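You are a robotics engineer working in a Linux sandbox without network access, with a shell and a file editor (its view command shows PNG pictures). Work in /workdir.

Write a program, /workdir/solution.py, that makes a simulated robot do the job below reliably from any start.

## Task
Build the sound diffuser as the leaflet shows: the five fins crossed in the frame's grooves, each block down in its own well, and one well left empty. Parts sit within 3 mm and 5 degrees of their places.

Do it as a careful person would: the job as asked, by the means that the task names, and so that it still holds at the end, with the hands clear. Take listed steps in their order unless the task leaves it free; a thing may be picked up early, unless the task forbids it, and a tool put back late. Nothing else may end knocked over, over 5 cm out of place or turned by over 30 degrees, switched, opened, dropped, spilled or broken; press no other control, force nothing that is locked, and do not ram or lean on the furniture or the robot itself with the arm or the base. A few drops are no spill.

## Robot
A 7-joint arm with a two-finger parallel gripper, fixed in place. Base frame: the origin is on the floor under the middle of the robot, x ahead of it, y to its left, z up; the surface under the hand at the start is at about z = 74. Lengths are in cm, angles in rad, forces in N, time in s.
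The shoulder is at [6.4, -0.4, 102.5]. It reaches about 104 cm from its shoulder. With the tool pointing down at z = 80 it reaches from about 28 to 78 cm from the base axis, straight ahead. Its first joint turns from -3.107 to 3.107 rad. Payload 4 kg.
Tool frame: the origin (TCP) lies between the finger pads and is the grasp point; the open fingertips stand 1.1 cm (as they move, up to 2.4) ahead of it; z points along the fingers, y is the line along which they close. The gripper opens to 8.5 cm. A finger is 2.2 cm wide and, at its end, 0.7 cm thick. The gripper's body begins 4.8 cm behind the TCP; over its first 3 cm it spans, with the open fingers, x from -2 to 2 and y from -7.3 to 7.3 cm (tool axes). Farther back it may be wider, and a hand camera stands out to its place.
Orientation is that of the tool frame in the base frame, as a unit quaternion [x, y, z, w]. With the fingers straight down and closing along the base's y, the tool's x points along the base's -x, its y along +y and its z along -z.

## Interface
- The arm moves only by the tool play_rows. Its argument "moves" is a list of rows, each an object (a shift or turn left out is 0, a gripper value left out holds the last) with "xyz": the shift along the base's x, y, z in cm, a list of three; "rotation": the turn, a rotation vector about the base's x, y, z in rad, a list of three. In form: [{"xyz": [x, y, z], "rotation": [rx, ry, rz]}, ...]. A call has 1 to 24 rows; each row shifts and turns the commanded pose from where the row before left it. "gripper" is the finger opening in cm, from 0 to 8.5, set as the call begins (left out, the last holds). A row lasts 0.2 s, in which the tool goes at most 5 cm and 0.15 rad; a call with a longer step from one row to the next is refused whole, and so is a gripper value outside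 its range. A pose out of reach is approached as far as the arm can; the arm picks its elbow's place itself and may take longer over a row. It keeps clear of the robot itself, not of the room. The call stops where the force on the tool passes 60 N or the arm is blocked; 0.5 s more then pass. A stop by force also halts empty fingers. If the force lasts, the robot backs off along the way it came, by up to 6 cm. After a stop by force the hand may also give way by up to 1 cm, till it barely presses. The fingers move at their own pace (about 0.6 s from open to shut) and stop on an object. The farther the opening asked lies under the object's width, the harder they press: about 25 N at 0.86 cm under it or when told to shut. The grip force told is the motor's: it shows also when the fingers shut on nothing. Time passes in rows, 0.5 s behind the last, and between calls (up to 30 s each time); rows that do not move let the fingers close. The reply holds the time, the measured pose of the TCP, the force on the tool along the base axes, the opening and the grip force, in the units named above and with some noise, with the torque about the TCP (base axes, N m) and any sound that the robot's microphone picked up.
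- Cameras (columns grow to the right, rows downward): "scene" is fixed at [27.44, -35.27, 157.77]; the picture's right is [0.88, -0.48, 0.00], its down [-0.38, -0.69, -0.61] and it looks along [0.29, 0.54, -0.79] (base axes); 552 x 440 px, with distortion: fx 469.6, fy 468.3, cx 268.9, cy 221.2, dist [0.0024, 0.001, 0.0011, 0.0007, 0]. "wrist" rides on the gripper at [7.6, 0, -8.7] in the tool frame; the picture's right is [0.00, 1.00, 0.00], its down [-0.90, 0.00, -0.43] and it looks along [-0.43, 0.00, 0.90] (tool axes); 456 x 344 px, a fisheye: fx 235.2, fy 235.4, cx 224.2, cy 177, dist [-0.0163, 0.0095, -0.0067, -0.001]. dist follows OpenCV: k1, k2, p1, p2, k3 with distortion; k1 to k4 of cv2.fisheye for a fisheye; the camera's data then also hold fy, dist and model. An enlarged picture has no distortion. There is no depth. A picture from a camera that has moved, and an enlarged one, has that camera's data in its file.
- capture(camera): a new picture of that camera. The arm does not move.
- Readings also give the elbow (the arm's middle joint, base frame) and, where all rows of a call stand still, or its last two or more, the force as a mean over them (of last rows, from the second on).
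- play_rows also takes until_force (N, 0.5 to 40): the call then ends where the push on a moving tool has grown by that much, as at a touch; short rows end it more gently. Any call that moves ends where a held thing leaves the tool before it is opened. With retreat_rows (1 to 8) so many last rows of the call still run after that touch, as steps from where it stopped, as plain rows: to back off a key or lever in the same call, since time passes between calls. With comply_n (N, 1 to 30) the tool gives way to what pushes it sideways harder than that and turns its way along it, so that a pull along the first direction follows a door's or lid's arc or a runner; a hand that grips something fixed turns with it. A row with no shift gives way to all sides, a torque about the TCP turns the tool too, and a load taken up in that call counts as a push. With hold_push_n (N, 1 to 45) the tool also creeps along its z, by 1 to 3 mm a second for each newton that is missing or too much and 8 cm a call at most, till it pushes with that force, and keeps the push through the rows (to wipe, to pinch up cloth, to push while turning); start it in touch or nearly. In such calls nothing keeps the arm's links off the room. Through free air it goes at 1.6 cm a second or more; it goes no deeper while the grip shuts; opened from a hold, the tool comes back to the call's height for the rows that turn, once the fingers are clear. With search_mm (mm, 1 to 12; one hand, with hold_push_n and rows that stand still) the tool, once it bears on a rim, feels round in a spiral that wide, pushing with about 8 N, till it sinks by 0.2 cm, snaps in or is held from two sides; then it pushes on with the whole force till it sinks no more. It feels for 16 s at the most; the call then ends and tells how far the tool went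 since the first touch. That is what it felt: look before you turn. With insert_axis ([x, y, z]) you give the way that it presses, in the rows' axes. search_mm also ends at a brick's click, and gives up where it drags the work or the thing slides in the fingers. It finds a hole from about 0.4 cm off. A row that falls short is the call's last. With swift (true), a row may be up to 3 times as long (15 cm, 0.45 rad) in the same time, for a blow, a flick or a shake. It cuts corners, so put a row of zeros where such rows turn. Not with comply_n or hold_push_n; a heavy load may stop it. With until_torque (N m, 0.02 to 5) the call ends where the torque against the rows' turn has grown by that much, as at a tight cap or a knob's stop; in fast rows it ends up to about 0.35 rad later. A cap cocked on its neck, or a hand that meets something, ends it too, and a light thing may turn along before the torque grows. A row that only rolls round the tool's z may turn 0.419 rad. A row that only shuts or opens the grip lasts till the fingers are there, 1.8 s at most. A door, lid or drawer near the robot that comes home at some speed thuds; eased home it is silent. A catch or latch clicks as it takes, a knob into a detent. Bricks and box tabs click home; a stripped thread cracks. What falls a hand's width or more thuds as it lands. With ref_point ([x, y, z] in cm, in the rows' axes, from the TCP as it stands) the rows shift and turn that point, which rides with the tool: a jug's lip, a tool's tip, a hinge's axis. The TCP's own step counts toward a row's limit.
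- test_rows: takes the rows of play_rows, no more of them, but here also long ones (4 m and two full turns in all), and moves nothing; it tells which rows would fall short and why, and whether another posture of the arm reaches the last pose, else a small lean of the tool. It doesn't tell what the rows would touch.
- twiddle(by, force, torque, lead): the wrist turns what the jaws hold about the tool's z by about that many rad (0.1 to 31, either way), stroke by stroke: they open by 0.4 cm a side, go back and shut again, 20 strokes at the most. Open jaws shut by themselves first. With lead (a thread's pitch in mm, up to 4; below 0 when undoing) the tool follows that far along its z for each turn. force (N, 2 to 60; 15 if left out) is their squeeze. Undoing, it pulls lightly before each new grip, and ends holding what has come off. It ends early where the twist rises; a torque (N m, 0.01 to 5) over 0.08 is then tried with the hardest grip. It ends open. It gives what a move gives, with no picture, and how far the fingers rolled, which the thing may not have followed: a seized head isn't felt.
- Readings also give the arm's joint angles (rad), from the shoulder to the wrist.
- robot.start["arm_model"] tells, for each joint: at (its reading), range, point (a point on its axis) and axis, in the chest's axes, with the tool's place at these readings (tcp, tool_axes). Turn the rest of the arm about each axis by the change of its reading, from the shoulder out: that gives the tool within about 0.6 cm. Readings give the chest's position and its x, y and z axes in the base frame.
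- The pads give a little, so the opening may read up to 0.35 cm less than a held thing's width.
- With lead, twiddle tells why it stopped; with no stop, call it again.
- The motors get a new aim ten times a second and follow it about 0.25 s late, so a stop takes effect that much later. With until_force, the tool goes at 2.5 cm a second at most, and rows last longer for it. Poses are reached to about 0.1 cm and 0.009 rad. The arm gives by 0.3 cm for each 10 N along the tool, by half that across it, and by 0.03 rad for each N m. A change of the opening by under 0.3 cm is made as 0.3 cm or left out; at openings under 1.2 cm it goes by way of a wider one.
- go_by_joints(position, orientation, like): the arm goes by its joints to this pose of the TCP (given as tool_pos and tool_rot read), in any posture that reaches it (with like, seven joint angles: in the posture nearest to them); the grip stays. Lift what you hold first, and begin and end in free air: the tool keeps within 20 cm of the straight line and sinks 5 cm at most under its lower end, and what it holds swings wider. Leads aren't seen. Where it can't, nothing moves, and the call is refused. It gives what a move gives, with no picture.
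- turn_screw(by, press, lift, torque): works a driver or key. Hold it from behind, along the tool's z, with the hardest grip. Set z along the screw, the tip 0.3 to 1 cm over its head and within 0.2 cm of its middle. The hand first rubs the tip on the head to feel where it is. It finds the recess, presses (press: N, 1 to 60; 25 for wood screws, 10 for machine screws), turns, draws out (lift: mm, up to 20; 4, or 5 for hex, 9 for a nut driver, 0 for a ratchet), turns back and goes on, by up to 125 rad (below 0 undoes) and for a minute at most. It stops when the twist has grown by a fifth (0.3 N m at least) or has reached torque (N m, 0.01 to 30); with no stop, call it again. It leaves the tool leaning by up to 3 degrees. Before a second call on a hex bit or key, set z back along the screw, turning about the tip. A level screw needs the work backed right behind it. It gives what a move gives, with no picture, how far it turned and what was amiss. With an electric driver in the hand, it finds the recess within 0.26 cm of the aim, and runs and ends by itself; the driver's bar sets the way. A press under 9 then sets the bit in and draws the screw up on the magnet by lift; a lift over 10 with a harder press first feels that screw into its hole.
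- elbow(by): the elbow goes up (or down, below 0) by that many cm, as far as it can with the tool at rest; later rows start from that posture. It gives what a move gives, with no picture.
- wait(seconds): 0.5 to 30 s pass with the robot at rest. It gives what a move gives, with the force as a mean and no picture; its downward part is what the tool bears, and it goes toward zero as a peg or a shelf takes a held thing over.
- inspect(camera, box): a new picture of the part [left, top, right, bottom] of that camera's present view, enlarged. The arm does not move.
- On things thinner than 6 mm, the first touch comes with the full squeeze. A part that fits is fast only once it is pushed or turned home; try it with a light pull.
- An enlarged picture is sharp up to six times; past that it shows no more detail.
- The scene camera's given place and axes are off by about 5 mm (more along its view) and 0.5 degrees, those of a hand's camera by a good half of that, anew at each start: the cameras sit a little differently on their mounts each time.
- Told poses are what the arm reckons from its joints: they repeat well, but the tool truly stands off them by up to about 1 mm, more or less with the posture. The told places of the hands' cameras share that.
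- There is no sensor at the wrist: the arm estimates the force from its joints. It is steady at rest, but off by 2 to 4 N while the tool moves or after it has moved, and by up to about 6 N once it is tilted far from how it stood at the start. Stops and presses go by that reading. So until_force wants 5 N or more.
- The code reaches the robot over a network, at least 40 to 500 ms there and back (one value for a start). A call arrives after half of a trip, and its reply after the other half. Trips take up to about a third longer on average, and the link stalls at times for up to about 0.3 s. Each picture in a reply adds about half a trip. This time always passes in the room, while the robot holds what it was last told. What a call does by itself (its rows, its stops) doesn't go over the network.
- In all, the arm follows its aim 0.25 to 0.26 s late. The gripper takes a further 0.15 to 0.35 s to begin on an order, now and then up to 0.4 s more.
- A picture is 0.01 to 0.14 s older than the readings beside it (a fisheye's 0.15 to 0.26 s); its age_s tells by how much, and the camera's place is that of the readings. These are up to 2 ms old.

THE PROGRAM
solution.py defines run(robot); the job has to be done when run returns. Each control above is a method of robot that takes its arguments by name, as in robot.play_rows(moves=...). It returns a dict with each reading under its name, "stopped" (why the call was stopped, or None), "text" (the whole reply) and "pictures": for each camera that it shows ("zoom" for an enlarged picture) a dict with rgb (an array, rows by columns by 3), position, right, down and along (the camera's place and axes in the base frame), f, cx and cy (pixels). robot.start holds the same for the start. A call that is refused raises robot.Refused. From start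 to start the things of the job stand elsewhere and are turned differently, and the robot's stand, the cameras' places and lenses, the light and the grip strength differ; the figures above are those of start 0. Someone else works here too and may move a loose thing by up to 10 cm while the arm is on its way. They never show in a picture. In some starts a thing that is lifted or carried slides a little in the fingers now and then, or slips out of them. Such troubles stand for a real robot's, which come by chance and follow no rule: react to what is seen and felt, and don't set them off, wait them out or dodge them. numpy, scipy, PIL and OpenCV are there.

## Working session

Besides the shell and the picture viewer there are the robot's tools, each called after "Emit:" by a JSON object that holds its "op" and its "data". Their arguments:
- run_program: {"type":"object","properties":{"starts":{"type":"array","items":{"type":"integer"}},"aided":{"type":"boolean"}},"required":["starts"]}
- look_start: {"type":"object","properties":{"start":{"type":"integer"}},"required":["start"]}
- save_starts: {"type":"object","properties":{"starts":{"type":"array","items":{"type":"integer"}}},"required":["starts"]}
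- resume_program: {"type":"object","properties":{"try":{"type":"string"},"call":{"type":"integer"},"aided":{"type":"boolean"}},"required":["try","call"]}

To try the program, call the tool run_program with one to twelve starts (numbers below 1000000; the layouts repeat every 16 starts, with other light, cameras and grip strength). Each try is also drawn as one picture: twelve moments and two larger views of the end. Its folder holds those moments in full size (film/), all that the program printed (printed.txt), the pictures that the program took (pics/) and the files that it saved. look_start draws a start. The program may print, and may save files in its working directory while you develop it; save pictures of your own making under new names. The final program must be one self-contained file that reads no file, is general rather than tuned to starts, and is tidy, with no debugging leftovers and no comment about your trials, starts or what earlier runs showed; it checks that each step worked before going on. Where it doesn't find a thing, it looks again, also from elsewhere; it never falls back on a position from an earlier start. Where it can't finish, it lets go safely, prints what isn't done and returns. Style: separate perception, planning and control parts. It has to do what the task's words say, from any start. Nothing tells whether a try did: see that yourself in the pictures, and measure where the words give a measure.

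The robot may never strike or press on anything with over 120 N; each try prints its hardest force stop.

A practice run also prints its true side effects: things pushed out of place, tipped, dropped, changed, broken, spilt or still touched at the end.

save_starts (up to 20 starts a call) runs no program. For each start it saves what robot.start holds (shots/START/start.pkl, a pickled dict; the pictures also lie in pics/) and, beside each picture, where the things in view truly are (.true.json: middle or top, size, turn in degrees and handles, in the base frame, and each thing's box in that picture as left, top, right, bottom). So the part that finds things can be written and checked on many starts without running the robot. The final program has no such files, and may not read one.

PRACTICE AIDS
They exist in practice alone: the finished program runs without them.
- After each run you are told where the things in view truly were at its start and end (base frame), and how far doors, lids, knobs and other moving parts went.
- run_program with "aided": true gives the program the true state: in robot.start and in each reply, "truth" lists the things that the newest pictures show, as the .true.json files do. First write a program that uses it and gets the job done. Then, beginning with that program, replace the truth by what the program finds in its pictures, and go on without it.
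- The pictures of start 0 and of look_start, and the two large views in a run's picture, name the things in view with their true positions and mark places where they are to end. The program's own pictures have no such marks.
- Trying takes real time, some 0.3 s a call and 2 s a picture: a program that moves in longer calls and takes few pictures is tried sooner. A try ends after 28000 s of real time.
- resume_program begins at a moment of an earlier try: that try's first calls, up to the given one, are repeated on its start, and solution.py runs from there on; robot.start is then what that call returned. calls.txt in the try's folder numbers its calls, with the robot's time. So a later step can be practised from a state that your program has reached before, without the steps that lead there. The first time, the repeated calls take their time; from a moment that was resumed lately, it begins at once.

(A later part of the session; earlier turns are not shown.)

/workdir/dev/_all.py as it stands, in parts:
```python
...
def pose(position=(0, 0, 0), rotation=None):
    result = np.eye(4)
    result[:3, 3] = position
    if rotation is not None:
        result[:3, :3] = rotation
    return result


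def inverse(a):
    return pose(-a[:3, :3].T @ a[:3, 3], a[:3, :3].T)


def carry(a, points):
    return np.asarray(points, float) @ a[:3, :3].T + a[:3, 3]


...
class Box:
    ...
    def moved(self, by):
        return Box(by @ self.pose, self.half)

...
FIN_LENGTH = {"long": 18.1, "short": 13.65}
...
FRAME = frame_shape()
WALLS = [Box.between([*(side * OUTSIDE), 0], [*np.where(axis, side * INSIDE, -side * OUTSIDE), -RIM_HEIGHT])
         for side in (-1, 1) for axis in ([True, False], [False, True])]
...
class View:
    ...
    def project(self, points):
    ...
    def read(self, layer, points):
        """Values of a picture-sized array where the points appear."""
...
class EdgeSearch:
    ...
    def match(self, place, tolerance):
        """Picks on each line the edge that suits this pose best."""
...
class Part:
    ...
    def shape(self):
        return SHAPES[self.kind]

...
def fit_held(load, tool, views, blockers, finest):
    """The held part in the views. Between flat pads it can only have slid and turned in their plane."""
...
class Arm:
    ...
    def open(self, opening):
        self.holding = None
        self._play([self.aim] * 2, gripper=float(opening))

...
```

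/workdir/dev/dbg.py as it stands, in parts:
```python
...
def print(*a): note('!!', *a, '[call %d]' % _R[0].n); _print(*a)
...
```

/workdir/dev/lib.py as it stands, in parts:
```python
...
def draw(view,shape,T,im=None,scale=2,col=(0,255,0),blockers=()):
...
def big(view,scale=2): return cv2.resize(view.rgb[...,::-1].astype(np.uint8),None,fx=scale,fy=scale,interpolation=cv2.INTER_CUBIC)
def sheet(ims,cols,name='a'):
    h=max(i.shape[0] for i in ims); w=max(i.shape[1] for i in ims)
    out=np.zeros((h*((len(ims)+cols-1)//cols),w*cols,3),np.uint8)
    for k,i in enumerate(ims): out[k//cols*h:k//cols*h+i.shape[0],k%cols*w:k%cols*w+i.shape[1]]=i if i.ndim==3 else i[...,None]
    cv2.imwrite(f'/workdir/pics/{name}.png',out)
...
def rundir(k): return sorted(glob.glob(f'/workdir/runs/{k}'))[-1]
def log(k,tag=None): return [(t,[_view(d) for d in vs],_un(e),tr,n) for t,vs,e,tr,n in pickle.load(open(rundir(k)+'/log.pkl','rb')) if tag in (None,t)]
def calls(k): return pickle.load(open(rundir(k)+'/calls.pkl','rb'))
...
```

```bash
cd /workdir; tail -qn1 runs/012*/notes.txt; n() { grep -v "frame \[\|cand \|there?" runs/$1/notes.txt | cut -c1-170; }; n 012_start18 | grep -n "" | sed -n '/short fin (1,)/,+22p' | head -30; grep "cand short" runs/012_start18/notes.txt | head -12; echo; n 012_start26 | sed -n '/^short fin (0,)/,+8p' | head -30;  grep "cand short" runs/012_start26/notes.txt | head -12
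```

```text
calls 519 time 1582 cpu 793
calls 696 time 1201 cpu 365
calls 558 time 818 cpu 86
calls 683 time 2392 cpu 1413
54:short fin (1,) short [ 69.9  -40.11  76.26] pitch -10 at [4.47 0.   2.  ] cost 2.9  
55:!! short fin (1,): the fingers did not close on the part [call 171]
56:    sits short fin (1,) [-0.   -0.13  0.17] [20.77 -4.68 -3.96] 0.22 739 11
57:survey 11 11 clutter 48 spots 92
58:    teal [68.89 -1.98 79.27] 0 0.55
59:    teal [68.96 10.36 79.28] 0 0.54
60:    teal [68.35 18.69 79.27] 0 0.5
61:    orange [61.37 15.07 78.24] 0 0.53
62:    orange [56.84  6.93 78.24] 0 0.59
63:    orange [61.38 -0.02 78.25] 0 0.58
64:    brown [76.57  7.52 80.27] 0 0.57
65:    brown [76.98 18.92 80.25] 0 0.5
66:    cream [42.86 18.57 76.3 ] 0 0.48
67:    cream [39.3  -3.34 76.28] 0 0.5
68:    cream [52.32 13.36 77.24] 0 0.56
69:    sits short fin (1,) [-0.01 -0.1   0.22] [26.4  -3.9  -6.12] 0.22 1267 21
70:survey 21 11 clutter 53 spots 92
71:    teal [68.88 -2.02 79.28] 0 0.55
72:    teal [68.97 10.33 79.29] 0 0.56
73:    teal [68.37 18.69 79.28] 0 0.51
74:    orange [61.39 15.07 78.26] 0 0.53
75:    orange [56.86  6.91 78.25] 0 0.6
76:    orange [61.39 -0.03 78.26] 0 0.57
82:!! short fin (1,): found no part for the short fin (1,) [call 220]
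83:    sits short fin (1,) [ 0.02 -0.12  0.16] [28.29 -3.33 -2.12] 0.21 739 11
84:survey 11 11 clutter 48 spots 92
85:    teal [68.88 -1.98 79.27] 0 0.56
86:    teal [68.96 10.36 79.28] 0 0.55
87:    teal [68.35 18.69 79.28] 0 0.5
88:    orange [61.36 15.06 78.25] 0 0.54
      cand short [ 74.88 -40.09  76.34] 0.62 0.87 3.0
      cand short [ 69.9  -40.11  76.26] 0.61 0.58 3.0
      cand short [ 64.85 -40.1   76.24] 0.56 0.76 3.0
      cand short [ 74.84 -40.09  76.38] 0.62 0.93 -0.87
      cand short [ 69.84 -40.09  76.35] 0.61 0.73 -0.84
      cand short [ 66.27 -15.95  79.96] 0.26 0.34 -1.62
      cand short [ 62.77 -17.5   78.29] 0.23 0.27 -1.32
      cand short [ 67.98 -16.91  77.01] 0.33 0.05 -1.8
      cand short [65.7  33.54 76.75] 0.24 0.22 3.0
      cand short [ 74.83 -40.05  76.39] 0.64 0.88 -0.86
      cand short [ 69.84 -40.06  76.37] 0.64 0.78 -0.8
      cand short [30.25 41.58 87.46] 0.16 0.33 3.0

short fin (0,) short [ 64.72 -10.27  76.35] pitch 0 at [0.   0.   2.04] cost 0.0  
    held [ 0.03 -0.07  0.2 ] [ -6.02 -42.91  -3.94] 0.57 221 3
    held [-0.    0.02  0.2 ] [-7.49 38.59 -0.94] 0.69 190 3
      settle 3 0.03
    held [-0.04 -0.03  0.1 ] [  -4.28 -137.18   -1.55] 0.63 206 3
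    stage 0.6 [ 1.38  1.38 -0.62 -0.62]
    held [ 0.07  0.01 -0.06] [-3.72 -2.15 -0.18] 0.64 206 3
    held [-0.09 -0.03  0.03] [ 0.5  -0.76 -1.24] 0.63 216 3
      settle 5 0.077
      cand short [ 69.79 -10.29  76.03] 0.5 0.84 3.0
      cand short [ 64.66 -10.26  76.35] 0.51 0.62 3.0
      cand short [ 59.65 -10.22  75.93] 0.52 0.84 3.0
      cand short [ 69.74 -10.3   76.38] 0.54 0.81 3.0
      cand short [ 59.7  -10.23  76.3 ] 0.54 0.85 3.0
      cand short [ 64.72 -10.27  76.35] 0.54 0.73 3.0
      cand short [ 69.8  -10.29  75.88] 0.47 0.84 -0.91
      cand short [ 59.62 -10.25  75.79] 0.5 0.84 -0.9
      cand short [62.77 10.76 78.85] 0.29 0.4 -0.02
      cand short [57.97 11.12 77.71] 0.27 0.35 -1.96
      cand short [57.58 14.72 83.88] 0.21 0.22 0.67
      cand short [62.56 13.99 77.21] 0.29 0.19 -0.24
```

```bash
cd /workdir; cat dev/jt.py; python3 dev/jt.py '012_start18' 165 172; n() { grep -v "cand \|there?" runs/$1/notes.txt | cut -c1-170; }; n 012_start26 | sed -n '1,22p;40,110p' | grep -v "^    \(teal\|orange\|brown\|cream\)" | head -90
```

```text
exec(open('/workdir/dev/lib.py').read())
import sys
np.set_printoptions(precision=2)
a,b=(int(sys.argv[2]),int(sys.argv[3])) if len(sys.argv)>2 else (0,9999)
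for n,name,rows,p,q,j,e,f,o,st,k,tq in calls(sys.argv[1]):
    if a<=n<=b:
        T=pose(p,Rotation.from_quat(q).as_matrix())
        print(n,name[:4],rows,np.array(p),f'tilt {np.degrees(lean(T[:3,2])):.0f} roll {wrap(hand_yaw(T)-bearing(wrist(T))):.2f} strain {strain(T):.2f}',np.array(j),round(e[2]),np.round(f,0),o,(st or '')[:30])
166 play 2 [ 65.29 -20.4   86.38] tilt 10 roll 0.36 strain 0.00 [-0.28  0.79  0.16  1.29 -0.23  0.91  0.51] 132 [ 0. -1.  0.] 2.2 
167 play 20 [ 69.78 -34.78  83.19] tilt 10 roll 2.01 strain 0.36 [-0.45  1.2  -0.06  0.51  0.22  1.37  1.97] 118 [-1.  0. -0.] 2.2 
170 play 11 [ 69.8  -35.65  78.3 ] tilt 10 roll 2.02 strain 0.31 [-0.46  1.25 -0.06  0.54  0.22  1.28  1.97] 116 [-2. -1.  0.] 2.2 
171 play 5 [ 69.72 -35.64  78.25] tilt 10 roll 2.02 strain 0.32 [-0.46  1.26 -0.06  0.53  0.22  1.29  1.97] 116 [-5. -0.  1.] 1.68 
172 play 2 [ 69.85 -35.64  78.26] tilt 10 roll 2.02 strain 0.31 [-0.46  1.25 -0.06  0.54  0.22  1.28  1.97] 116 [-2. -2. -1.] 2.44 
frame [60.71 13.95 78.21] 0.83 5 mount [-0.01  0.03 -0.33]
scene [ 0.11 -1.94 -0.18] 0.41 343
scene [ 0.1  -1.92 -0.15] 0.4 343
scene [ 0.1  -1.93 -0.16] 0.41 343
leaflet [25.76 -0.67  9.6 ] 0.71 [True, True]
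    sits long fin (0,) [-0.02 -0.1   0.18] [ 0.95 -1.76 -6.22] 0.09 993 11
survey 11 16 clutter 42 spots 92
    long [49.48 -9.99 75.77] 0 0.51
    short [ 69.79 -10.29  76.03] 4 0.5
    long [ 54.56 -10.14  75.75] 0 0.52
    short [ 64.66 -10.26  76.35] 0 0.51
    short [ 59.7  -10.23  76.3 ] 0 0.54
    short [ 64.72 -10.27  76.35] 0 0.54
long fin (0,) long [ 54.56 -10.14  75.82] pitch 0 at [0.   0.   2.04] cost 0.0  
      frame [ 0.02 -0.06  0.1 ] [ 1.04 -0.67  0.8 ] 0.79 211 scene [ 0.02 -0.01 -0.02] 0.46 230
    held [-0.56 -0.    0.32] [-7.17  3.18 -5.82] 0.61 217 3
      frame [-0.03 -0.    0.04] [ 0.45 -1.33  0.54] 0.79 200 scene [ 0.03 -0.01 -0.02] 0.46 223
    held [0.07 0.01 0.13] [-4.4  -5.78  0.56] 0.61 227 3
      settle 5 0.047
      frame [ 0.01 -0.   -0.04] [-0.28 -0.06 -0.35] 0.79 196 scene [ 0.03 -0.02 -0.02] 0.46 218
    held [-0.01 -0.03 -0.07] [ -2.07 -36.67   0.72] 0.6 225 3
    stage 0.6 [0.81 0.82 0.02 0.03]
      frame [ 0.01  0.01 -0.05] [0.41 0.26 0.31] 0.78 207 scene [ 0.03 -0.01 -0.02] 0.45 223
    held [-0.06  0.01 -0.09] [0.63 2.64 0.09] 0.63 225 3
      frame [0.02 0.01 0.06] [ 0.47 -0.25 -0.22] 0.79 205 scene [ 0.03 -0.01 -0.02] 0.45 220
    held [ 0.71 -0.01  0.2 ] [  0.55 -13.37  -2.5 ] 0.71 144 2
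      settle 1 0.009
      frame [-0.01 -0.01 -0.  ] [-0.5  -0.25 -0.19] 0.78 202 scene [ 0.02 -0.02 -0.01] 0.46 215
    held [-0.63  0.01 -0.07] [-2.82  7.14 -0.36] 0.6 223 3
    stage 0.6 [0.66 0.66 0.76 0.76]
      frame [0.02 0.06 0.04] [-1.11  0.66  0.23] 0.78 185 scene [ 0.03  0.01 -0.04] 0.47 216
    held [ 0.57 -0.01  0.03] [1.84 2.17 2.58] 0.62 211 3
    stage 1.9 [1.82 1.82 1.87 1.87]
      stopped: stopped in row 6: the force on the tool changed by as much as was asked; the commanded pos [-0.3 -0.2  1.1] [0.02 0.  ]
    down 1 [2.57 2.57 2.61 2.62] [-0.3 -0.2  1.1]
      frame [-0.02 -0.    0.08] [ 0.18 -1.29  0.11] 0.8 279 scene [ 0.02 -0.   -0.03] 0.45 263
    sits long fin (0,) [0.   0.01 0.05] [-11.63   3.22  -0.72] 0.61 262 2
long fin (1,) long [ 49.73 -10.1   76.28] pitch -10 at [0.42 0.   2.  ] cost 0.3  
      frame [-0.05  0.05  0.14] [ 0.76  1.34 -0.32] 0.79 211 scene [ 0.03  0.02 -0.04] 0.43 210
    held [-0.1   0.02  0.23] [ 0.62 18.41 -6.6 ] 0.7 153 2
      frame [-0.02 -0.02 -0.03] [-0.14 -0.3  -0.68] 0.8 199 scene [ 0.03  0.02 -0.04] 0.43 207
    held [0.27 0.01 0.25] [  0.75 -25.65  -0.46] 0.68 152 2
      settle 5 0.071
      frame [0.04 0.02 0.04] [-1.16 -0.29  0.3 ] 0.77 183 scene [ 0.03  0.01 -0.04] 0.44 189
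    held [ 0.1  -0.03 -0.01] [-0.93 57.93 -1.27] 0.64 148 2
    stage 0.6 [0.08 0.08 1.14 1.14]
      frame [-0.11  0.06 -0.13] [1.11 0.17 1.41] 0.8 220 scene [ 0.02  0.01 -0.03] 0.42 211
    held [0.14 0.08 0.02] [ 1.97 -8.53  3.1 ] 0.61 170 2
      frame [ 0.11 -0.05  0.1 ] [ 0.86  0.12 -0.82] 0.78 205 scene [ 0.02  0.02 -0.04] 0.44 207
    held [ 0.01 -0.07  0.04] [ 1.38  8.24 -1.06] 0.67 152 2
      settle 1 0.034
      frame [-0.01 -0.03 -0.  ] [-0.42  0.16  0.37] 0.77 188 scene [ 0.02  0.01 -0.04] 0.45 192
    held [-0.06  0.04 -0.  ] [-2.14 23.63  3.95] 0.62 158 2
    stage 0.6 [0.2  0.2  0.69 0.69]
      frame [-0.   -0.01 -0.03] [ 0.24  0.86 -0.09] 0.79 207 scene [ 0.03  0.01 -0.04] 0.42 218
    held [-0.43 -0.03 -0.37] [ 0.11 65.66 -1.9 ] 0.73 146 2
      frame [-0.   -0.01  0.05] [-0.25 -0.23 -0.25] 0.79 200 scene [ 0.02  0.   -0.03] 0.43 224
    held [ 0.01 -0.02 -0.1 ] [-0.29 26.09 -1.23] 0.73 142 2
      settle 1 0.033
      frame [ 0.01 -0.    0.01] [-0.34 -0.14  0.45] 0.78 192 scene [ 0.02  0.   -0.03] 0.45 212
    held [-0.02  0.01 -0.03] [-4.76  6.33 -2.81] 0.58 216 3
    stage 0.6 [0.58 0.58 0.68 0.68]
      frame [-0.01 -0.01  0.01] [-0.91  0.26  0.32] 0.77 170 scene [-0.    0.   -0.04] 0.46 199
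    held [ 0.02 -0.01 -0.02] [-5.99 -1.98  2.33] 0.62 208 3
    stage 1.9 [2.05 2.05 1.97 1.97]
      stopped: stopped in row 6: the force on the tool changed by as much as was asked; the commanded pos [-1.2  1.7  1.2] [0.02 0.  ]
    down 2 [2.59 2.59 2.59 2.59] [-1.2  1.7  1.2]
      frame [-0.09  0.04  0.07] [0.54 0.82 1.01] 0.79 266 scene [-0.01 -0.01 -0.04] 0.47 271
    sits long fin (1,) [0.02 0.04 0.04] [-12.96   4.26   0.24] 0.6 254 2
short fin (0,) short [ 64.72 -10.27  76.35] pitch 0 at [0.   0.   2.04] cost 0.0  
      frame [-0.05  0.12  0.1 ] [1.05 1.66 1.3 ] 0.83 145 scene [-0.01 -0.01 -0.04] 0.48 236
    held [ 0.03 -0.07  0.2 ] [ -6.02 -42.91  -3.94] 0.57 221 3
      frame [ 0.01 -0.01  0.  ] [ 0.14 -0.16  1.45] 0.74 138 scene [-0.01 -0.01 -0.04] 0.48 233
    held [-0.    0.02  0.2 ] [-7.49 38.59 -0.94] 0.69 190 3
      settle 3 0.03
      frame [-0.02 -0.   -0.  ] [-0.25  0.93 -0.91] 0.82 122 scene [-0.   -0.01 -0.03] 0.48 230
    held [-0.04 -0.03  0.1 ] [  -4.28 -137.18   -1.55] 0.63 206 3
    stage 0.6 [ 1.38  1.38 -0.62 -0.62]
      frame [ 0.04  0.   -0.01] [-0.31  0.12 -0.05] 0.82 148 scene [ 0.   -0.01 -0.03] 0.49 233
    held [ 0.07  0.01 -0.06] [-3.72 -2.15 -0.18] 0.64 206 3
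      frame [-0.   -0.03  0.  ] [-1.08 -0.8  -0.51] 0.77 141 scene [ 0.   -0.   -0.04] 0.47 230
    held [-0.09 -0.03  0.03] [ 0.5  -0.76 -1.24] 0.63 216 3
```

```bash
cd /workdir; n() { grep -v "cand \|there?" runs/$1/notes.txt | cut -c1-170; }; n 012_start26 | grep -B12 -A8 "fell short" | grep -v "frame \["; python3 dev/jt.py '012_start26' 175 215 | tail -22; cat > dev/t26.py <<'E'
exec(open('/workdir/dev/lib.py').read())
L=log('012_start26','gauge')
tag,views,(load,tool,frame,fp,others),tr,n=L[0]
im=draw(views[2],FRAME,frame,scale=1.5)
S=log('012_start26','survey')[1]
sheet([im,big(S[1][3],1.9)],2)
E
python3 dev/t26.py
```

```text
    held [ 0.05 -0.06  0.14] [ 0.14 -4.62  2.62] 0.62 180 3
      settle 5 0.045
    held [0.01 0.01 0.05] [   1.14 -154.66    5.53] 0.61 121 3
    stage 0.6 [ 1.51  1.5  -0.68 -0.68]
    held [-0.04 -0.03 -0.09] [-0.87  2.65 -0.41] 0.63 138 3
      off aim [2.03 0.01] [ 0.1   1.38 -0.12  0.34 -0.    2.04 -0.17]
    held [ 0.01 -0.02  0.04] [-0.61 -7.8   4.55] 0.63 130 3
      off aim [1.69 0.02] [ 0.09  1.39 -0.19  0.31  0.06  2.05 -0.19]
!! short fin (0,): the arm fell short: None [call 331]
  put_away found no resting place for the part
      stopped: stopped in row 7: the force on the tool changed by as much as was asked; the commanded pos [-1.6  0.9  0.7] [0.06 0.  ]
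      off aim [3.12 0.02] [ 0.11  1.26 -0.04  0.43 -0.08  2.05 -0.16]
      off aim [2.33 0.03] [ 0.06  1.2  -0.28  0.47  0.1   2.05 -0.23]
    sits short fin (0,) [-0.03  0.02 -0.11] [ -6.96 -34.49   1.51] 0.24 491 11
survey 11 11 clutter 42 spots 92
    teal [63.97 29.82 79.36] 0 0.46
    teal [65.59 38.03 79.32] 0 0.53
175 play 5 [62.84 14.25 80.98] tilt 0 roll 1.32 strain 0.00 [ 0.11  0.9  -0.28  1.27  0.27  1.01  1.14] 129 [ 2. -0.  1.] 0.41 
179 play 1 [62.84 14.27 80.98] tilt 0 roll 1.33 strain 0.00 [ 0.1   0.91 -0.28  1.26  0.26  1.01  1.15] 129 [1. 0. 1.] 0.41 
180 play 7 [62.84 14.24 79.63] tilt 0 roll 1.33 strain 0.00 [ 0.1   0.93 -0.28  1.27  0.27  0.98  1.15] 128 [-1.  1.  0.] 0.41 
184 play 1 [62.89 14.24 79.67] tilt 1 roll 1.33 strain 0.00 [ 0.1   0.93 -0.28  1.26  0.27  1.    1.15] 128 [-2.  1.  1.] 0.41 
185 play 6 [62.84 14.2  79.05] tilt 1 roll 1.33 strain 0.00 [ 0.1   0.94 -0.28  1.26  0.27  0.99  1.15] 127 [-1.  2.  1.] 0.41 stopped in row 6: the force on
186 play 1 [62.87 14.19 79.16] tilt 1 roll 1.33 strain 0.00 [ 0.1   0.94 -0.28  1.26  0.27  0.99  1.15] 128 [-1.  2.  1.] 0.41 
187 play 2 [62.87 14.19 79.17] tilt 1 roll 1.33 strain 0.00 [ 0.1   0.94 -0.28  1.26  0.27  0.99  1.15] 128 [-1.  2.  1.] 1.19 
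188 play 8 [62.83 14.18 83.18] tilt 1 roll 1.33 strain 0.00 [ 0.1   0.88 -0.29  1.24  0.26  1.07  1.16] 129 [0. 2. 0.] 1.19 
189 play 2 [62.86 14.25 86.2 ] tilt 1 roll 1.33 strain 0.00 [ 0.1   0.85 -0.3   1.2   0.25  1.14  1.17] 130 [1. 2. 0.] 1.19 
190 play 2 [62.86 14.25 86.18] tilt 1 roll 1.33 strain 0.00 [ 0.1   0.85 -0.3   1.2   0.25  1.14  1.17] 130 [1. 2. 0.] 8.47 
193 play 2 [62.86 14.25 86.18] tilt 1 roll 1.33 strain 0.00 [ 0.1   0.85 -0.3   1.2   0.25  1.14  1.17] 130 [1. 2. 0.] 2.18 
194 play 15 [ 64.72 -10.34  83.36] tilt 0 roll 1.74 strain 0.00 [-0.33  0.9  -0.31  1.2   0.27  1.08  1.57] 129 [0. 1. 1.] 2.18 
197 play 10 [ 64.74 -10.32  78.35] tilt 0 roll 1.74 strain 0.00 [-0.32  0.96 -0.29  1.24  0.29  0.98  1.55] 127 [-1.  2.  1.] 2.18 
198 play 5 [ 64.74 -10.32  78.39] tilt 0 roll 1.74 strain 0.00 [-0.32  0.96 -0.29  1.24  0.29  0.98  1.55] 127 [-2.  1.  1.] 0.41 
199 play 4 [ 64.72 -10.27  80.41] tilt 0 roll 1.74 strain 0.00 [-0.33  0.94 -0.3   1.23  0.28  1.02  1.56] 128 [-1.  1. -1.] 0.41 
200 play 19 [60.54  9.49 82.61] tilt 0 roll -0.18 strain 0.00 [ 0.22  0.79  0.08  1.42 -0.07  0.94 -0.12] 132 [-1.  1. -0.] 0.41 
204 play 2 [60.6   9.67 82.33] tilt 2 roll -0.17 strain 0.00 [ 0.2   0.82  0.07  1.36 -0.08  1.   -0.11] 131 [-0.  2.  0.] 0.41 
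205 play 1 [60.56  9.66 81.99] tilt 2 roll -0.17 strain 0.00 [ 0.2   0.82  0.07  1.36 -0.08  0.99 -0.11] 131 [-1.  2.  0.] 0.41 
209 play 6 [60.6   9.59 81.77] tilt 1 roll -0.17 strain 0.00 [ 0.21  0.8   0.07  1.42 -0.08  0.92 -0.1 ] 132 [-3.  1.  3.] 0.41 
210 play 5 [60.6   9.59 81.77] tilt 1 roll -0.17 strain 0.00 [ 0.21  0.8   0.07  1.42 -0.08  0.92 -0.1 ] 132 [-3.  0.  3.] 0.41 
211 play 5 [60.58  9.63 81.75] tilt 1 roll -0.17 strain 0.00 [ 0.21  0.8   0.07  1.42 -0.08  0.92 -0.1 ] 132 [-3.  0.  3.] 0.41 
212 play 5 [60.61  9.63 80.77] tilt 1 roll -0.17 strain 0.00 [ 0.2   0.81  0.07  1.43 -0.08  0.89 -0.1 ] 131 [-1.  1.  4.] 0.41 
```

View /workdir/pics/a.png

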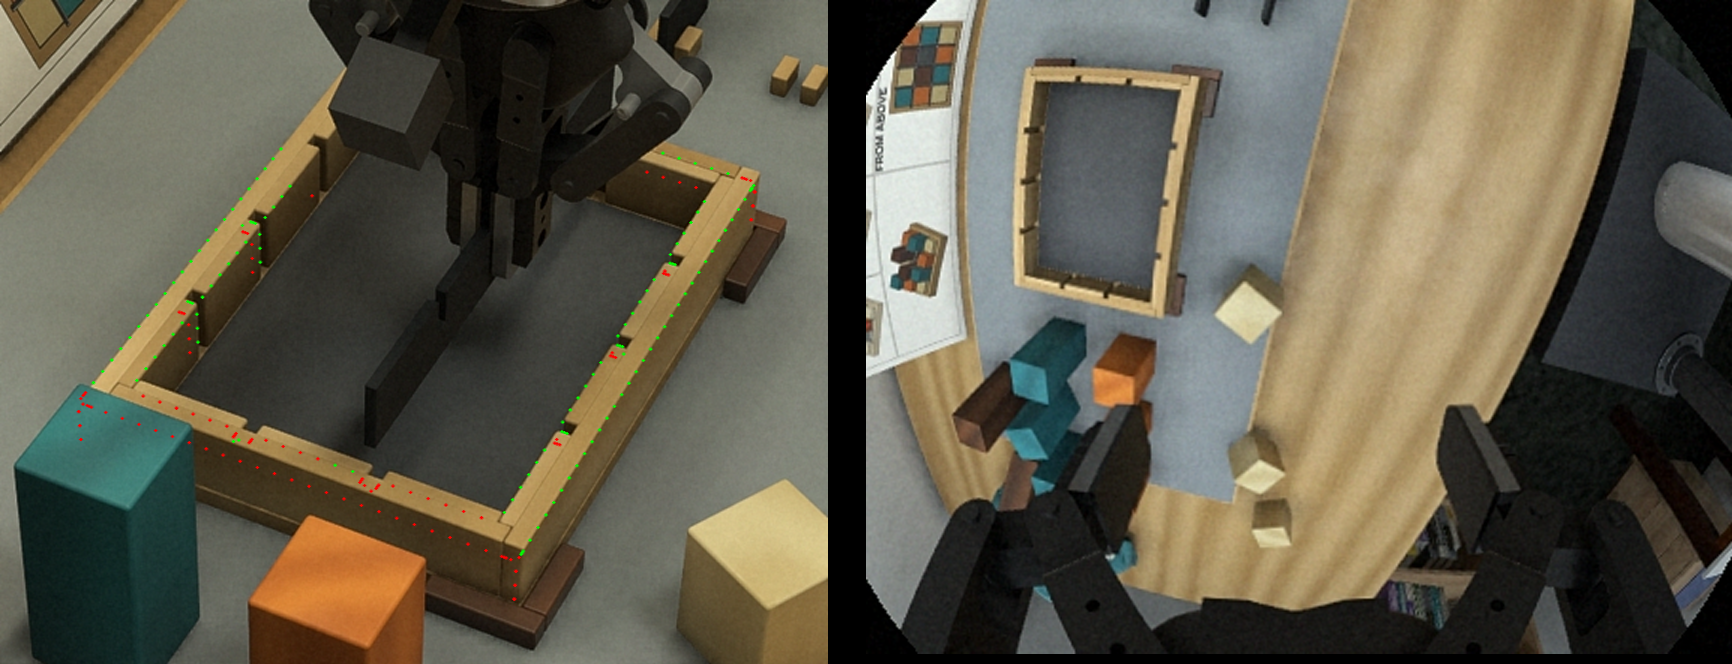

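```bash
cd /workdir; cat > dev/sm.py <<'E'
import sys,re,glob,numpy as np
for d in sorted(sum((glob.glob('/workdir/runs/'+k) for k in sys.argv[1:]),[])):
    L=open(d+'/notes.txt').read().split('\n'); out=[]; S={}
    def add(k,v): S.setdefault(k,[]).append(v)
    for l in L:
        t=l.strip()
        m=re.match(r'(\w+) (fin|block) \(.*?\) (\w+) \[.*pitch (-?\d+) at \[\s*(\S+).*cost (\S+) (PARK)?',l)
        if m: out.append(' '+m[3][0]+(m[4] if m[4]!='0' else '')+(f"@{float(m[5]):.0f}" if m[3] in('long','short') and abs(float(m[5]))>1.5 else '')+('P' if m[7] else ''))
        elif t.startswith('!!'): out.append(' <'+t.split(': ',1)[-1][:70]+'>')
        elif t.startswith('down'): out.append('' if float(t.split('[')[1].split()[0])>2.3 and t[5]=='0' else '.'+t[5] if float(t.split('[')[1].split()[0])>2.3 else 'x')
        elif t.startswith('search'): out.append('S')
        elif t.startswith('met something'): out.append('M')
        elif t.startswith('crooked'): out.append('~')
        elif t.startswith('off aim'): out.append('^')
        elif t.startswith('put_away'): out.append(' {'+t[9:50]+'}')
        elif t.startswith('survey'): out.append(' [%s/%s]'%tuple(t.split()[1:3]))
        elif t.startswith('held'): add('held',float(t.split(']')[2].split()[0])); add('nv',int(t.split()[-1]))
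        elif t.startswith('frame ['):
            if 'scene' in t: add('frame',float(t.split(']')[2].split()[0])); add('scene',float(t.split(']')[3].split()[0]))
        elif t.startswith('sits') and int(t.split()[-1])<3: add('sits',float(t.split(']')[2].split()[0]))
        elif t.startswith('there?'): add('there',float(t.split()[2]) if int(t.split()[4])>30 else 1)
        elif t.startswith('settle'): add('settle',-float(t.split()[2]))
        elif 'Error' in t: out.append(' '+t)
    print(d[14:],L[-2],' '.join(f"{k} {min(v):.2f}/{np.median(v):.2f}" for k,v in S.items() if k!='nv'),'2v',S.get('nv',[]).count(2)); print('   ',''.join(out))
E
python3 dev/sm.py '012*'; grep -B3 "not where" runs/012_start19/notes.txt; grep -A14 "^survey" runs/012_start19/notes.txt | grep orange; grep "^scene" runs/012*/notes.txt
```

```text
012_start18 calls 519 time 1582 cpu 793 frame 0.75/0.77 scene 0.79/0.80 held 0.55/0.60 settle -0.07/-0.06 sits 0.62/0.65 there 0.38/0.66 2v 0
     [11/16] l l s10 s-10@4 <the fingers did not close on the part [call 171]> [11/11] [21/11] <found no part for the short fin (1,) [call 220]> [11/11] [21/11] <found no part for the short fin (1,) [call 269]> [11/11] [21/11] <found no part for the short fin (1,) [call 318]> [11/11] [21/11] <found no part for the short fin (1,) [call 367]> [11/11] [21/11] <found no part for the short fin (1,) [call 416]> [11/11] [21/11] <found no part for the short fin (1,) [call 465]> [11/11] [21/11] <gave up on the short fin (1,). Not done: short fin (1,), short fin (2,>
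012_start19 calls 696 time 1201 cpu 365 frame 0.69/0.81 scene 0.73/0.80 held 0.58/0.62 settle -0.07/-0.03 sits 0.59/0.68 there 0.00/0.65 2v 1
     [11/16] [21/16] l l.2 s s.1 s.1 c <a orange part is not where it was [call 335]> [11/11] [21/11] c c-15~ c68P~ c-7 o o o t7 t t b b7
012_start24 calls 558 time 818 cpu 86 frame 0.74/0.81 scene 0.75/0.81 held 0.62/0.66 settle -0.09/-0.03 sits 0.61/0.69 there 0.38/0.64 2v 1
     [11/16] l l s s.1 s-10.1 c c c-22 o o o t7 t t b7 b-38
012_start26 calls 683 time 2392 cpu 1413 frame 0.67/0.77 scene 0.42/0.47 held 0.56/0.62 settle -0.20/-0.04 sits 0.60/0.60 there 0.48/0.66 2v 9
     [11/16] [21/16] l.1 l-10.2 s^^ <the arm fell short: None [call 331]> {found no resting place for the part}^^ [11/11] [21/11] <found no part for the short fin (0,) [call 384]> [11/11] [21/11] <found no part for the short fin (0,) [call 433]> [11/11] [21/11] <found no part for the short fin (0,) [call 482]> [11/11] [21/11] <found no part for the short fin (0,) [call 531]> [11/11] [21/11] <found no part for the short fin (0,) [call 580]> [11/11] [21/11] <found no part for the short fin (0,) [call 629]> [11/11] [21/11] <gave up on the short fin (0,). Not done: short fin (0,), short fin (1,>
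      there? teal 0.64 0.45 87 [-0.01  0.27  0.21]
      there? orange 0.59 0.44 78 [-0.1   0.29  0.17]
      there? orange 0.0 0.41 78 [0.02 0.01 0.02]
!! cream block (0, 0): a orange part is not where it was [call 335]
    orange [56.35 22.49 78.22] 0 0.45
    orange [58.81 15.06 78.34] 0 0.44
    orange [52.01 40.14 77.37] 0 0.38
    orange [56.45 22.43 78.21] 0 0.44
    orange [58.86 15.04 78.3 ] 0 0.41
    orange [52.11 40.18 77.26] 0 0.37
    orange [56.37 22.48 78.25] 0 0.45
    orange [51.07 13.64 78.31] 0 0.44
    orange [51.98 40.16 77.41] 0 0.39
    orange [56.43 22.44 78.22] 0 0.44
    orange [51.11 13.6  78.29] 0 0.43
    orange [52.1  40.2  77.27] 0 0.37
runs/012_start18/notes.txt:scene [ 0.58  0.32 -0.94] 0.82 343
runs/012_start19/notes.txt:scene [ 0.79 -0.14 -0.69] 0.79 346
runs/012_start24/notes.txt:scene [ 0.37 -0.63 -0.39] 0.82 348
runs/012_start26/notes.txt:scene [ 0.11 -1.94 -0.18] 0.41 343
runs/012_start26/notes.txt:scene [ 0.1  -1.92 -0.15] 0.4 343
runs/012_start26/notes.txt:scene [ 0.1  -1.93 -0.16] 0.41 343
```

```bash
cd /workdir; cat > dev/t27.py <<'E'
exec(open('/workdir/dev/lib.py').read())
import sys
np.set_printoptions(precision=2)
k=sys.argv[1]; notes=open(rundir(k)+'/notes.txt').read().split('\n'); C=calls(k)
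G={n:(load,tool,frame,fp) for tag,views,(load,tool,frame,fp,others),tr,n in log(k,'gauge')}
for i,l in enumerate(notes):
    t=l.strip()
    if 'block' in l and 'pitch' in l: break
    if i in G and G[i][2] is not None:
        load,tool,frame,fp=G[i]; rel=inverse(frame)@fp; h=load.shape.hull.half
        ends=carry(rel,[[h[0],0,-1.3],[-h[0],0,-1.3]]); ax=1 if load.kind=='short' else 0
        lat=(ends[:,ax]+(2.225 if ax else 0))%4.45-2.225
        print(f'      near/far lateral {lat} along {rel[1-ax,3]:.2f} z {ends[:,2]} roll {rel[ax,2]*1000:.0f} inhand {(inverse(tool)@fp)[:3,3]}')
    if t.startswith(('settle','stage','down','sits')) or 'pitch' in t: print(l[:90])
E
python3 dev/t27.py 012_start19
```

```text
    sits long fin (0,) [0.07 0.12 0.24] [ -0.37  -8.8  -11.54] 0.09 1115 11
    sits long fin (0,) [0.02 0.08 0.31] [ 0.07  0.99 -9.69] 0.09 2091 21
long fin (0,) long [ 54.67 -25.13  75.96] pitch 0 at [0.   0.   2.04] cost 0.0  
      near/far lateral [-0.04 -0.21] along 0.03 z [1.61 1.14] roll -3 inhand [-0.15  0.04  1.55]
      near/far lateral [-0.12 -0.12] along 0.09 z [0.44 0.43] roll 1 inhand [-0.17  0.05  1.52]
      settle 5 0.044
      near/far lateral [-0.02 -0.02] along 0.03 z [-0.58 -0.6 ] roll 3 inhand [-0.17  0.03  1.54]
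    stage 0.6 [0.6  0.6  0.58 0.58]
      near/far lateral [ 0.03 -0.  ] along 0.02 z [-1.93 -1.94] roll 1 inhand [-0.15  0.03  1.51]
    stage 1.9 [1.94 1.94 1.93 1.93]
    down 0 [2.48 2.47 2.31 2.31] [-2.2  0.3  0.5]
    sits long fin (0,) [-0.04 -0.01 -0.01] [-5.01  6.35 -0.3 ] 0.63 237 2
long fin (1,) long [ 49.74 -25.12  76.22] pitch 0 at [0.   0.   2.04] cost 0.0  
      near/far lateral [0.17 0.05] along -0.17 z [0.87 0.87] roll 0 inhand [-0.15  0.02  1.89]
      near/far lateral [-0.04  0.01] along 0.02 z [0.3  0.44] roll -1 inhand [-0.17 -0.    1.92]
      settle 5 0.069
      near/far lateral [ 0.03 -0.02] along 0.02 z [-0.48 -0.62] roll -1 inhand [-0.07  0.03  1.84]
    stage 0.6 [0.62 0.62 0.48 0.48]
      near/far lateral [ 0.04 -0.03] along -0.02 z [-1.57 -2.04] roll 1 inhand [-0.11  0.05  1.71]
    stage 1.9 [2.04 2.04 1.57 1.57]
      near/far lateral [ 0.03 -0.04] along -0.05 z [1.25 0.86] roll 3 inhand [-0.17  0.02  1.81]
      near/far lateral [0.05 0.02] along 0.08 z [0.17 0.55] roll -1 inhand [-0.09  0.02  1.8 ]
      settle 1 0.026
      near/far lateral [-0.   -0.03] along 0.03 z [-0.27 -0.77] roll 2 inhand [-0.13  0.07  1.75]
    stage 0.6 [0.77 0.77 0.27 0.27]
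      near/far lateral [0.03 0.01] along 0.02 z [1.29 0.82] roll 0 inhand [-0.11  0.02  1.72]
      near/far lateral [0.05 0.02] along 0.01 z [0.41 0.36] roll 1 inhand [-0.11  0.04  1.7 ]
      settle 2 0.021
      near/far lateral [-0.04 -0.01] along -0.01 z [-0.9  -0.56] roll 5 inhand [-0.21  0.02  1.85]
    stage 0.6 [0.56 0.56 0.9  0.9 ]
      near/far lateral [-0.05 -0.02] along 0.12 z [-1.8  -2.05] roll -3 inhand [-0.11  0.03  1.67]
    stage 1.9 [2.05 2.06 1.8  1.8 ]
    down 2 [2.43 2.43 2.36 2.36] [-0.6  1.9  1.6]
    sits long fin (1,) [-0.04  0.03 -0.02] [-6.52  3.07 -0.01] 0.61 240 2
short fin (0,) short [ 59.75 -25.2   76.27] pitch 0 at [0.   0.   2.04] cost 0.0  
      near/far lateral [-0.19 -0.1 ] along -0.20 z [1.07 1.08] roll -5 inhand [-0.35 -0.01  2.09]
      near/far lateral [-0.12 -0.15] along 0.05 z [0.53 0.65] roll -1 inhand [-0.38  0.    2.05]
      settle 5 0.035
      near/far lateral [-0.04 -0.04] along 0.01 z [-0.62 -0.69] roll 4 inhand [-0.27  0.03  2.  ]
    stage 0.6 [0.69 0.69 0.62 0.62]
      near/far lateral [-0.   -0.01] along 0.19 z [-2.03 -2.01] roll 1 inhand [-0.1   0.02  2.09]
    stage 1.9 [2.01 2.01 2.03 2.03]
    down 0 [2.59 2.59 2.58 2.58] [ 1.1  2.2 -0.5]
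    sits short fin (0,) [-0.07 -0.04  0.05] [-0.08 10.58  0.97] 0.6 120 2
short fin (1,) short [ 64.79 -25.23  76.29] pitch 0 at [0.   0.   2.04] cost 0.0  
      near/far lateral [-0.21 -0.13] along 0.32 z [0.96 1.08] roll 0 inhand [0.34 0.04 2.01]
      near/far lateral [-0.11 -0.02] along 0.00 z [0.55 0.46] roll -6 inhand [0.29 0.02 1.94]
      settle 3 0.024
      near/far lateral [-0.01 -0.01] along -0.18 z [-0.64 -0.7 ] roll -5 inhand [0.14 0.04 2.02]
    stage 0.6 [0.7  0.7  0.64 0.64]
      near/far lateral [-0.02 -0.06] along 0.10 z [-1.4  -1.29] roll -4 inhand [0.38 0.02 2.  ]
    stage 1.9 [1.29 1.29 1.41 1.4 ]
      near/far lateral [-0.06 -0.06] along -0.00 z [1.03 0.96] roll -5 inhand [0.14 0.01 1.79]
      near/far lateral [-0.05 -0.08] along 0.10 z [0.31 0.46] roll 5 inhand [0.36 0.05 1.96]
      settle 3 0.015
      near/far lateral [0.04 0.  ] along 0.02 z [-0.68 -0.66] roll 0 inhand [0.36 0.01 1.97]
    stage 0.6 [0.66 0.66 0.68 0.68]
      near/far lateral [-0.04 -0.08] along 0.05 z [-2.04 -1.92] roll 4 inhand [0.42 0.01 1.98]
    stage 1.9 [1.92 1.92 2.04 2.04]
    down 1 [2.48 2.48 2.58 2.58] [0.1 2.7 0.1]
    sits short fin (1,) [ 0.09 -0.05  0.1 ] [-0.68 -8.85 -0.67] 0.59 123 2
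short fin (2,) short [ 69.79 -25.26  76.37] pitch 0 at [0.   0.   2.04] cost 0.0  
      near/far lateral [-0.11 -0.02] along -0.13 z [0.93 0.91] roll -6 inhand [-0.29  0.    1.98]
      near/far lateral [-0.09 -0.05] along -0.25 z [0.52 0.5 ] roll -3 inhand [-0.58  0.03  1.93]
      settle 4 0.025
      near/far lateral [0.05 0.  ] along 0.32 z [ 0.15 -0.06] roll -0 inhand [-0.37  0.02  1.96]
    stage 0.6 [ 0.06  0.06 -0.15 -0.15]
      near/far lateral [-0.02 -0.04] along 0.20 z [0.97 0.83] roll -2 inhand [-0.39  0.05  1.98]
      near/far lateral [ 0.   -0.05] along 0.05 z [0.35 0.46] roll -3 inhand [-0.36  0.    1.95]
      settle 2 0.029
      near/far lateral [-0.04 -0.07] along 0.00 z [-0.55 -0.65] roll 4 inhand [-0.33  0.    1.97]
    stage 0.6 [0.65 0.65 0.55 0.55]
      near/far lateral [-0.04 -0.08] along 0.23 z [-1.95 -1.95] roll 5 inhand [-0.1   0.02  1.93]
    stage 1.9 [1.95 1.95 1.95 1.95]
    down 1 [2.48 2.48 2.4  2.4 ] [ 3.7 -1.2 -0.7]
    sits short fin (2,) [-0.18  0.03  0.03] [2.18 3.82 4.29] 0.62 132 2
```

```bash
cd /workdir; cat > dev/t25.py <<'E'
exec(open('/workdir/dev/lib.py').read())
import sys
L=[l for l in log(sys.argv[1],'gauge') if l[2][0].kind in FIN_LENGTH]; ims=[];ims2=[]
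for k in map(int,sys.argv[2:]):
    tag,views,(load,tool,frame,fp,others),tr,n=L[k]
    f=fit_held(load,tool,views,others+[b.moved(frame) for b in WALLS],0.03)
    h=load.shape.hull.half; print(k,(inverse(tool)@f.pose)[:3,3],f.score)
    end=max([carry(f.pose,h*[s,0,1]) for s in (-1,1)],key=lambda p:p@tool[:3,0])
    v=views[0]; im=draw(v,load.shape,f.pose,scale=4,blockers=others); c=(v.project(end[None])[0]*4).astype(int)
    im=cv2.copyMakeBorder(im,200,200,300,300,0); ims.append(cv2.convertScaleAbs(im[c[1]+80:c[1]+330,c[0]+20:c[0]+580],alpha=1.5))
    v=views[-1]; im=draw(v,load.shape,f.pose,scale=1.7,blockers=others+[b.moved(frame) for b in WALLS]); c=(v.project(f.pose[None,:3,3])[0]*1.7).astype(int)
    im=cv2.copyMakeBorder(im,300,300,300,300,0); ims2.append(cv2.convertScaleAbs(im[c[1]+100:c[1]+500,c[0]+20:c[0]+580],alpha=1.5))
sheet([np.vstack(x) for x in zip(ims,ims2)],3)
E
python3 dev/t25.py 012_start19 -5 -6 -7 -1 -10 7
```

```text
-5 [-0.367  0.017  1.964] 0.6019700148379618
-6 [-0.58   0.034  1.928] 0.5808552965309118
-7 [-0.285  0.002  1.981] 0.6255193849458429
-1 [-0.099  0.026  1.92 ] 0.6056234019132937
-10 [0.357 0.047 1.963] 0.6091130885050696
7 [-0.131  0.045  1.713] 0.5948951950783802
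```

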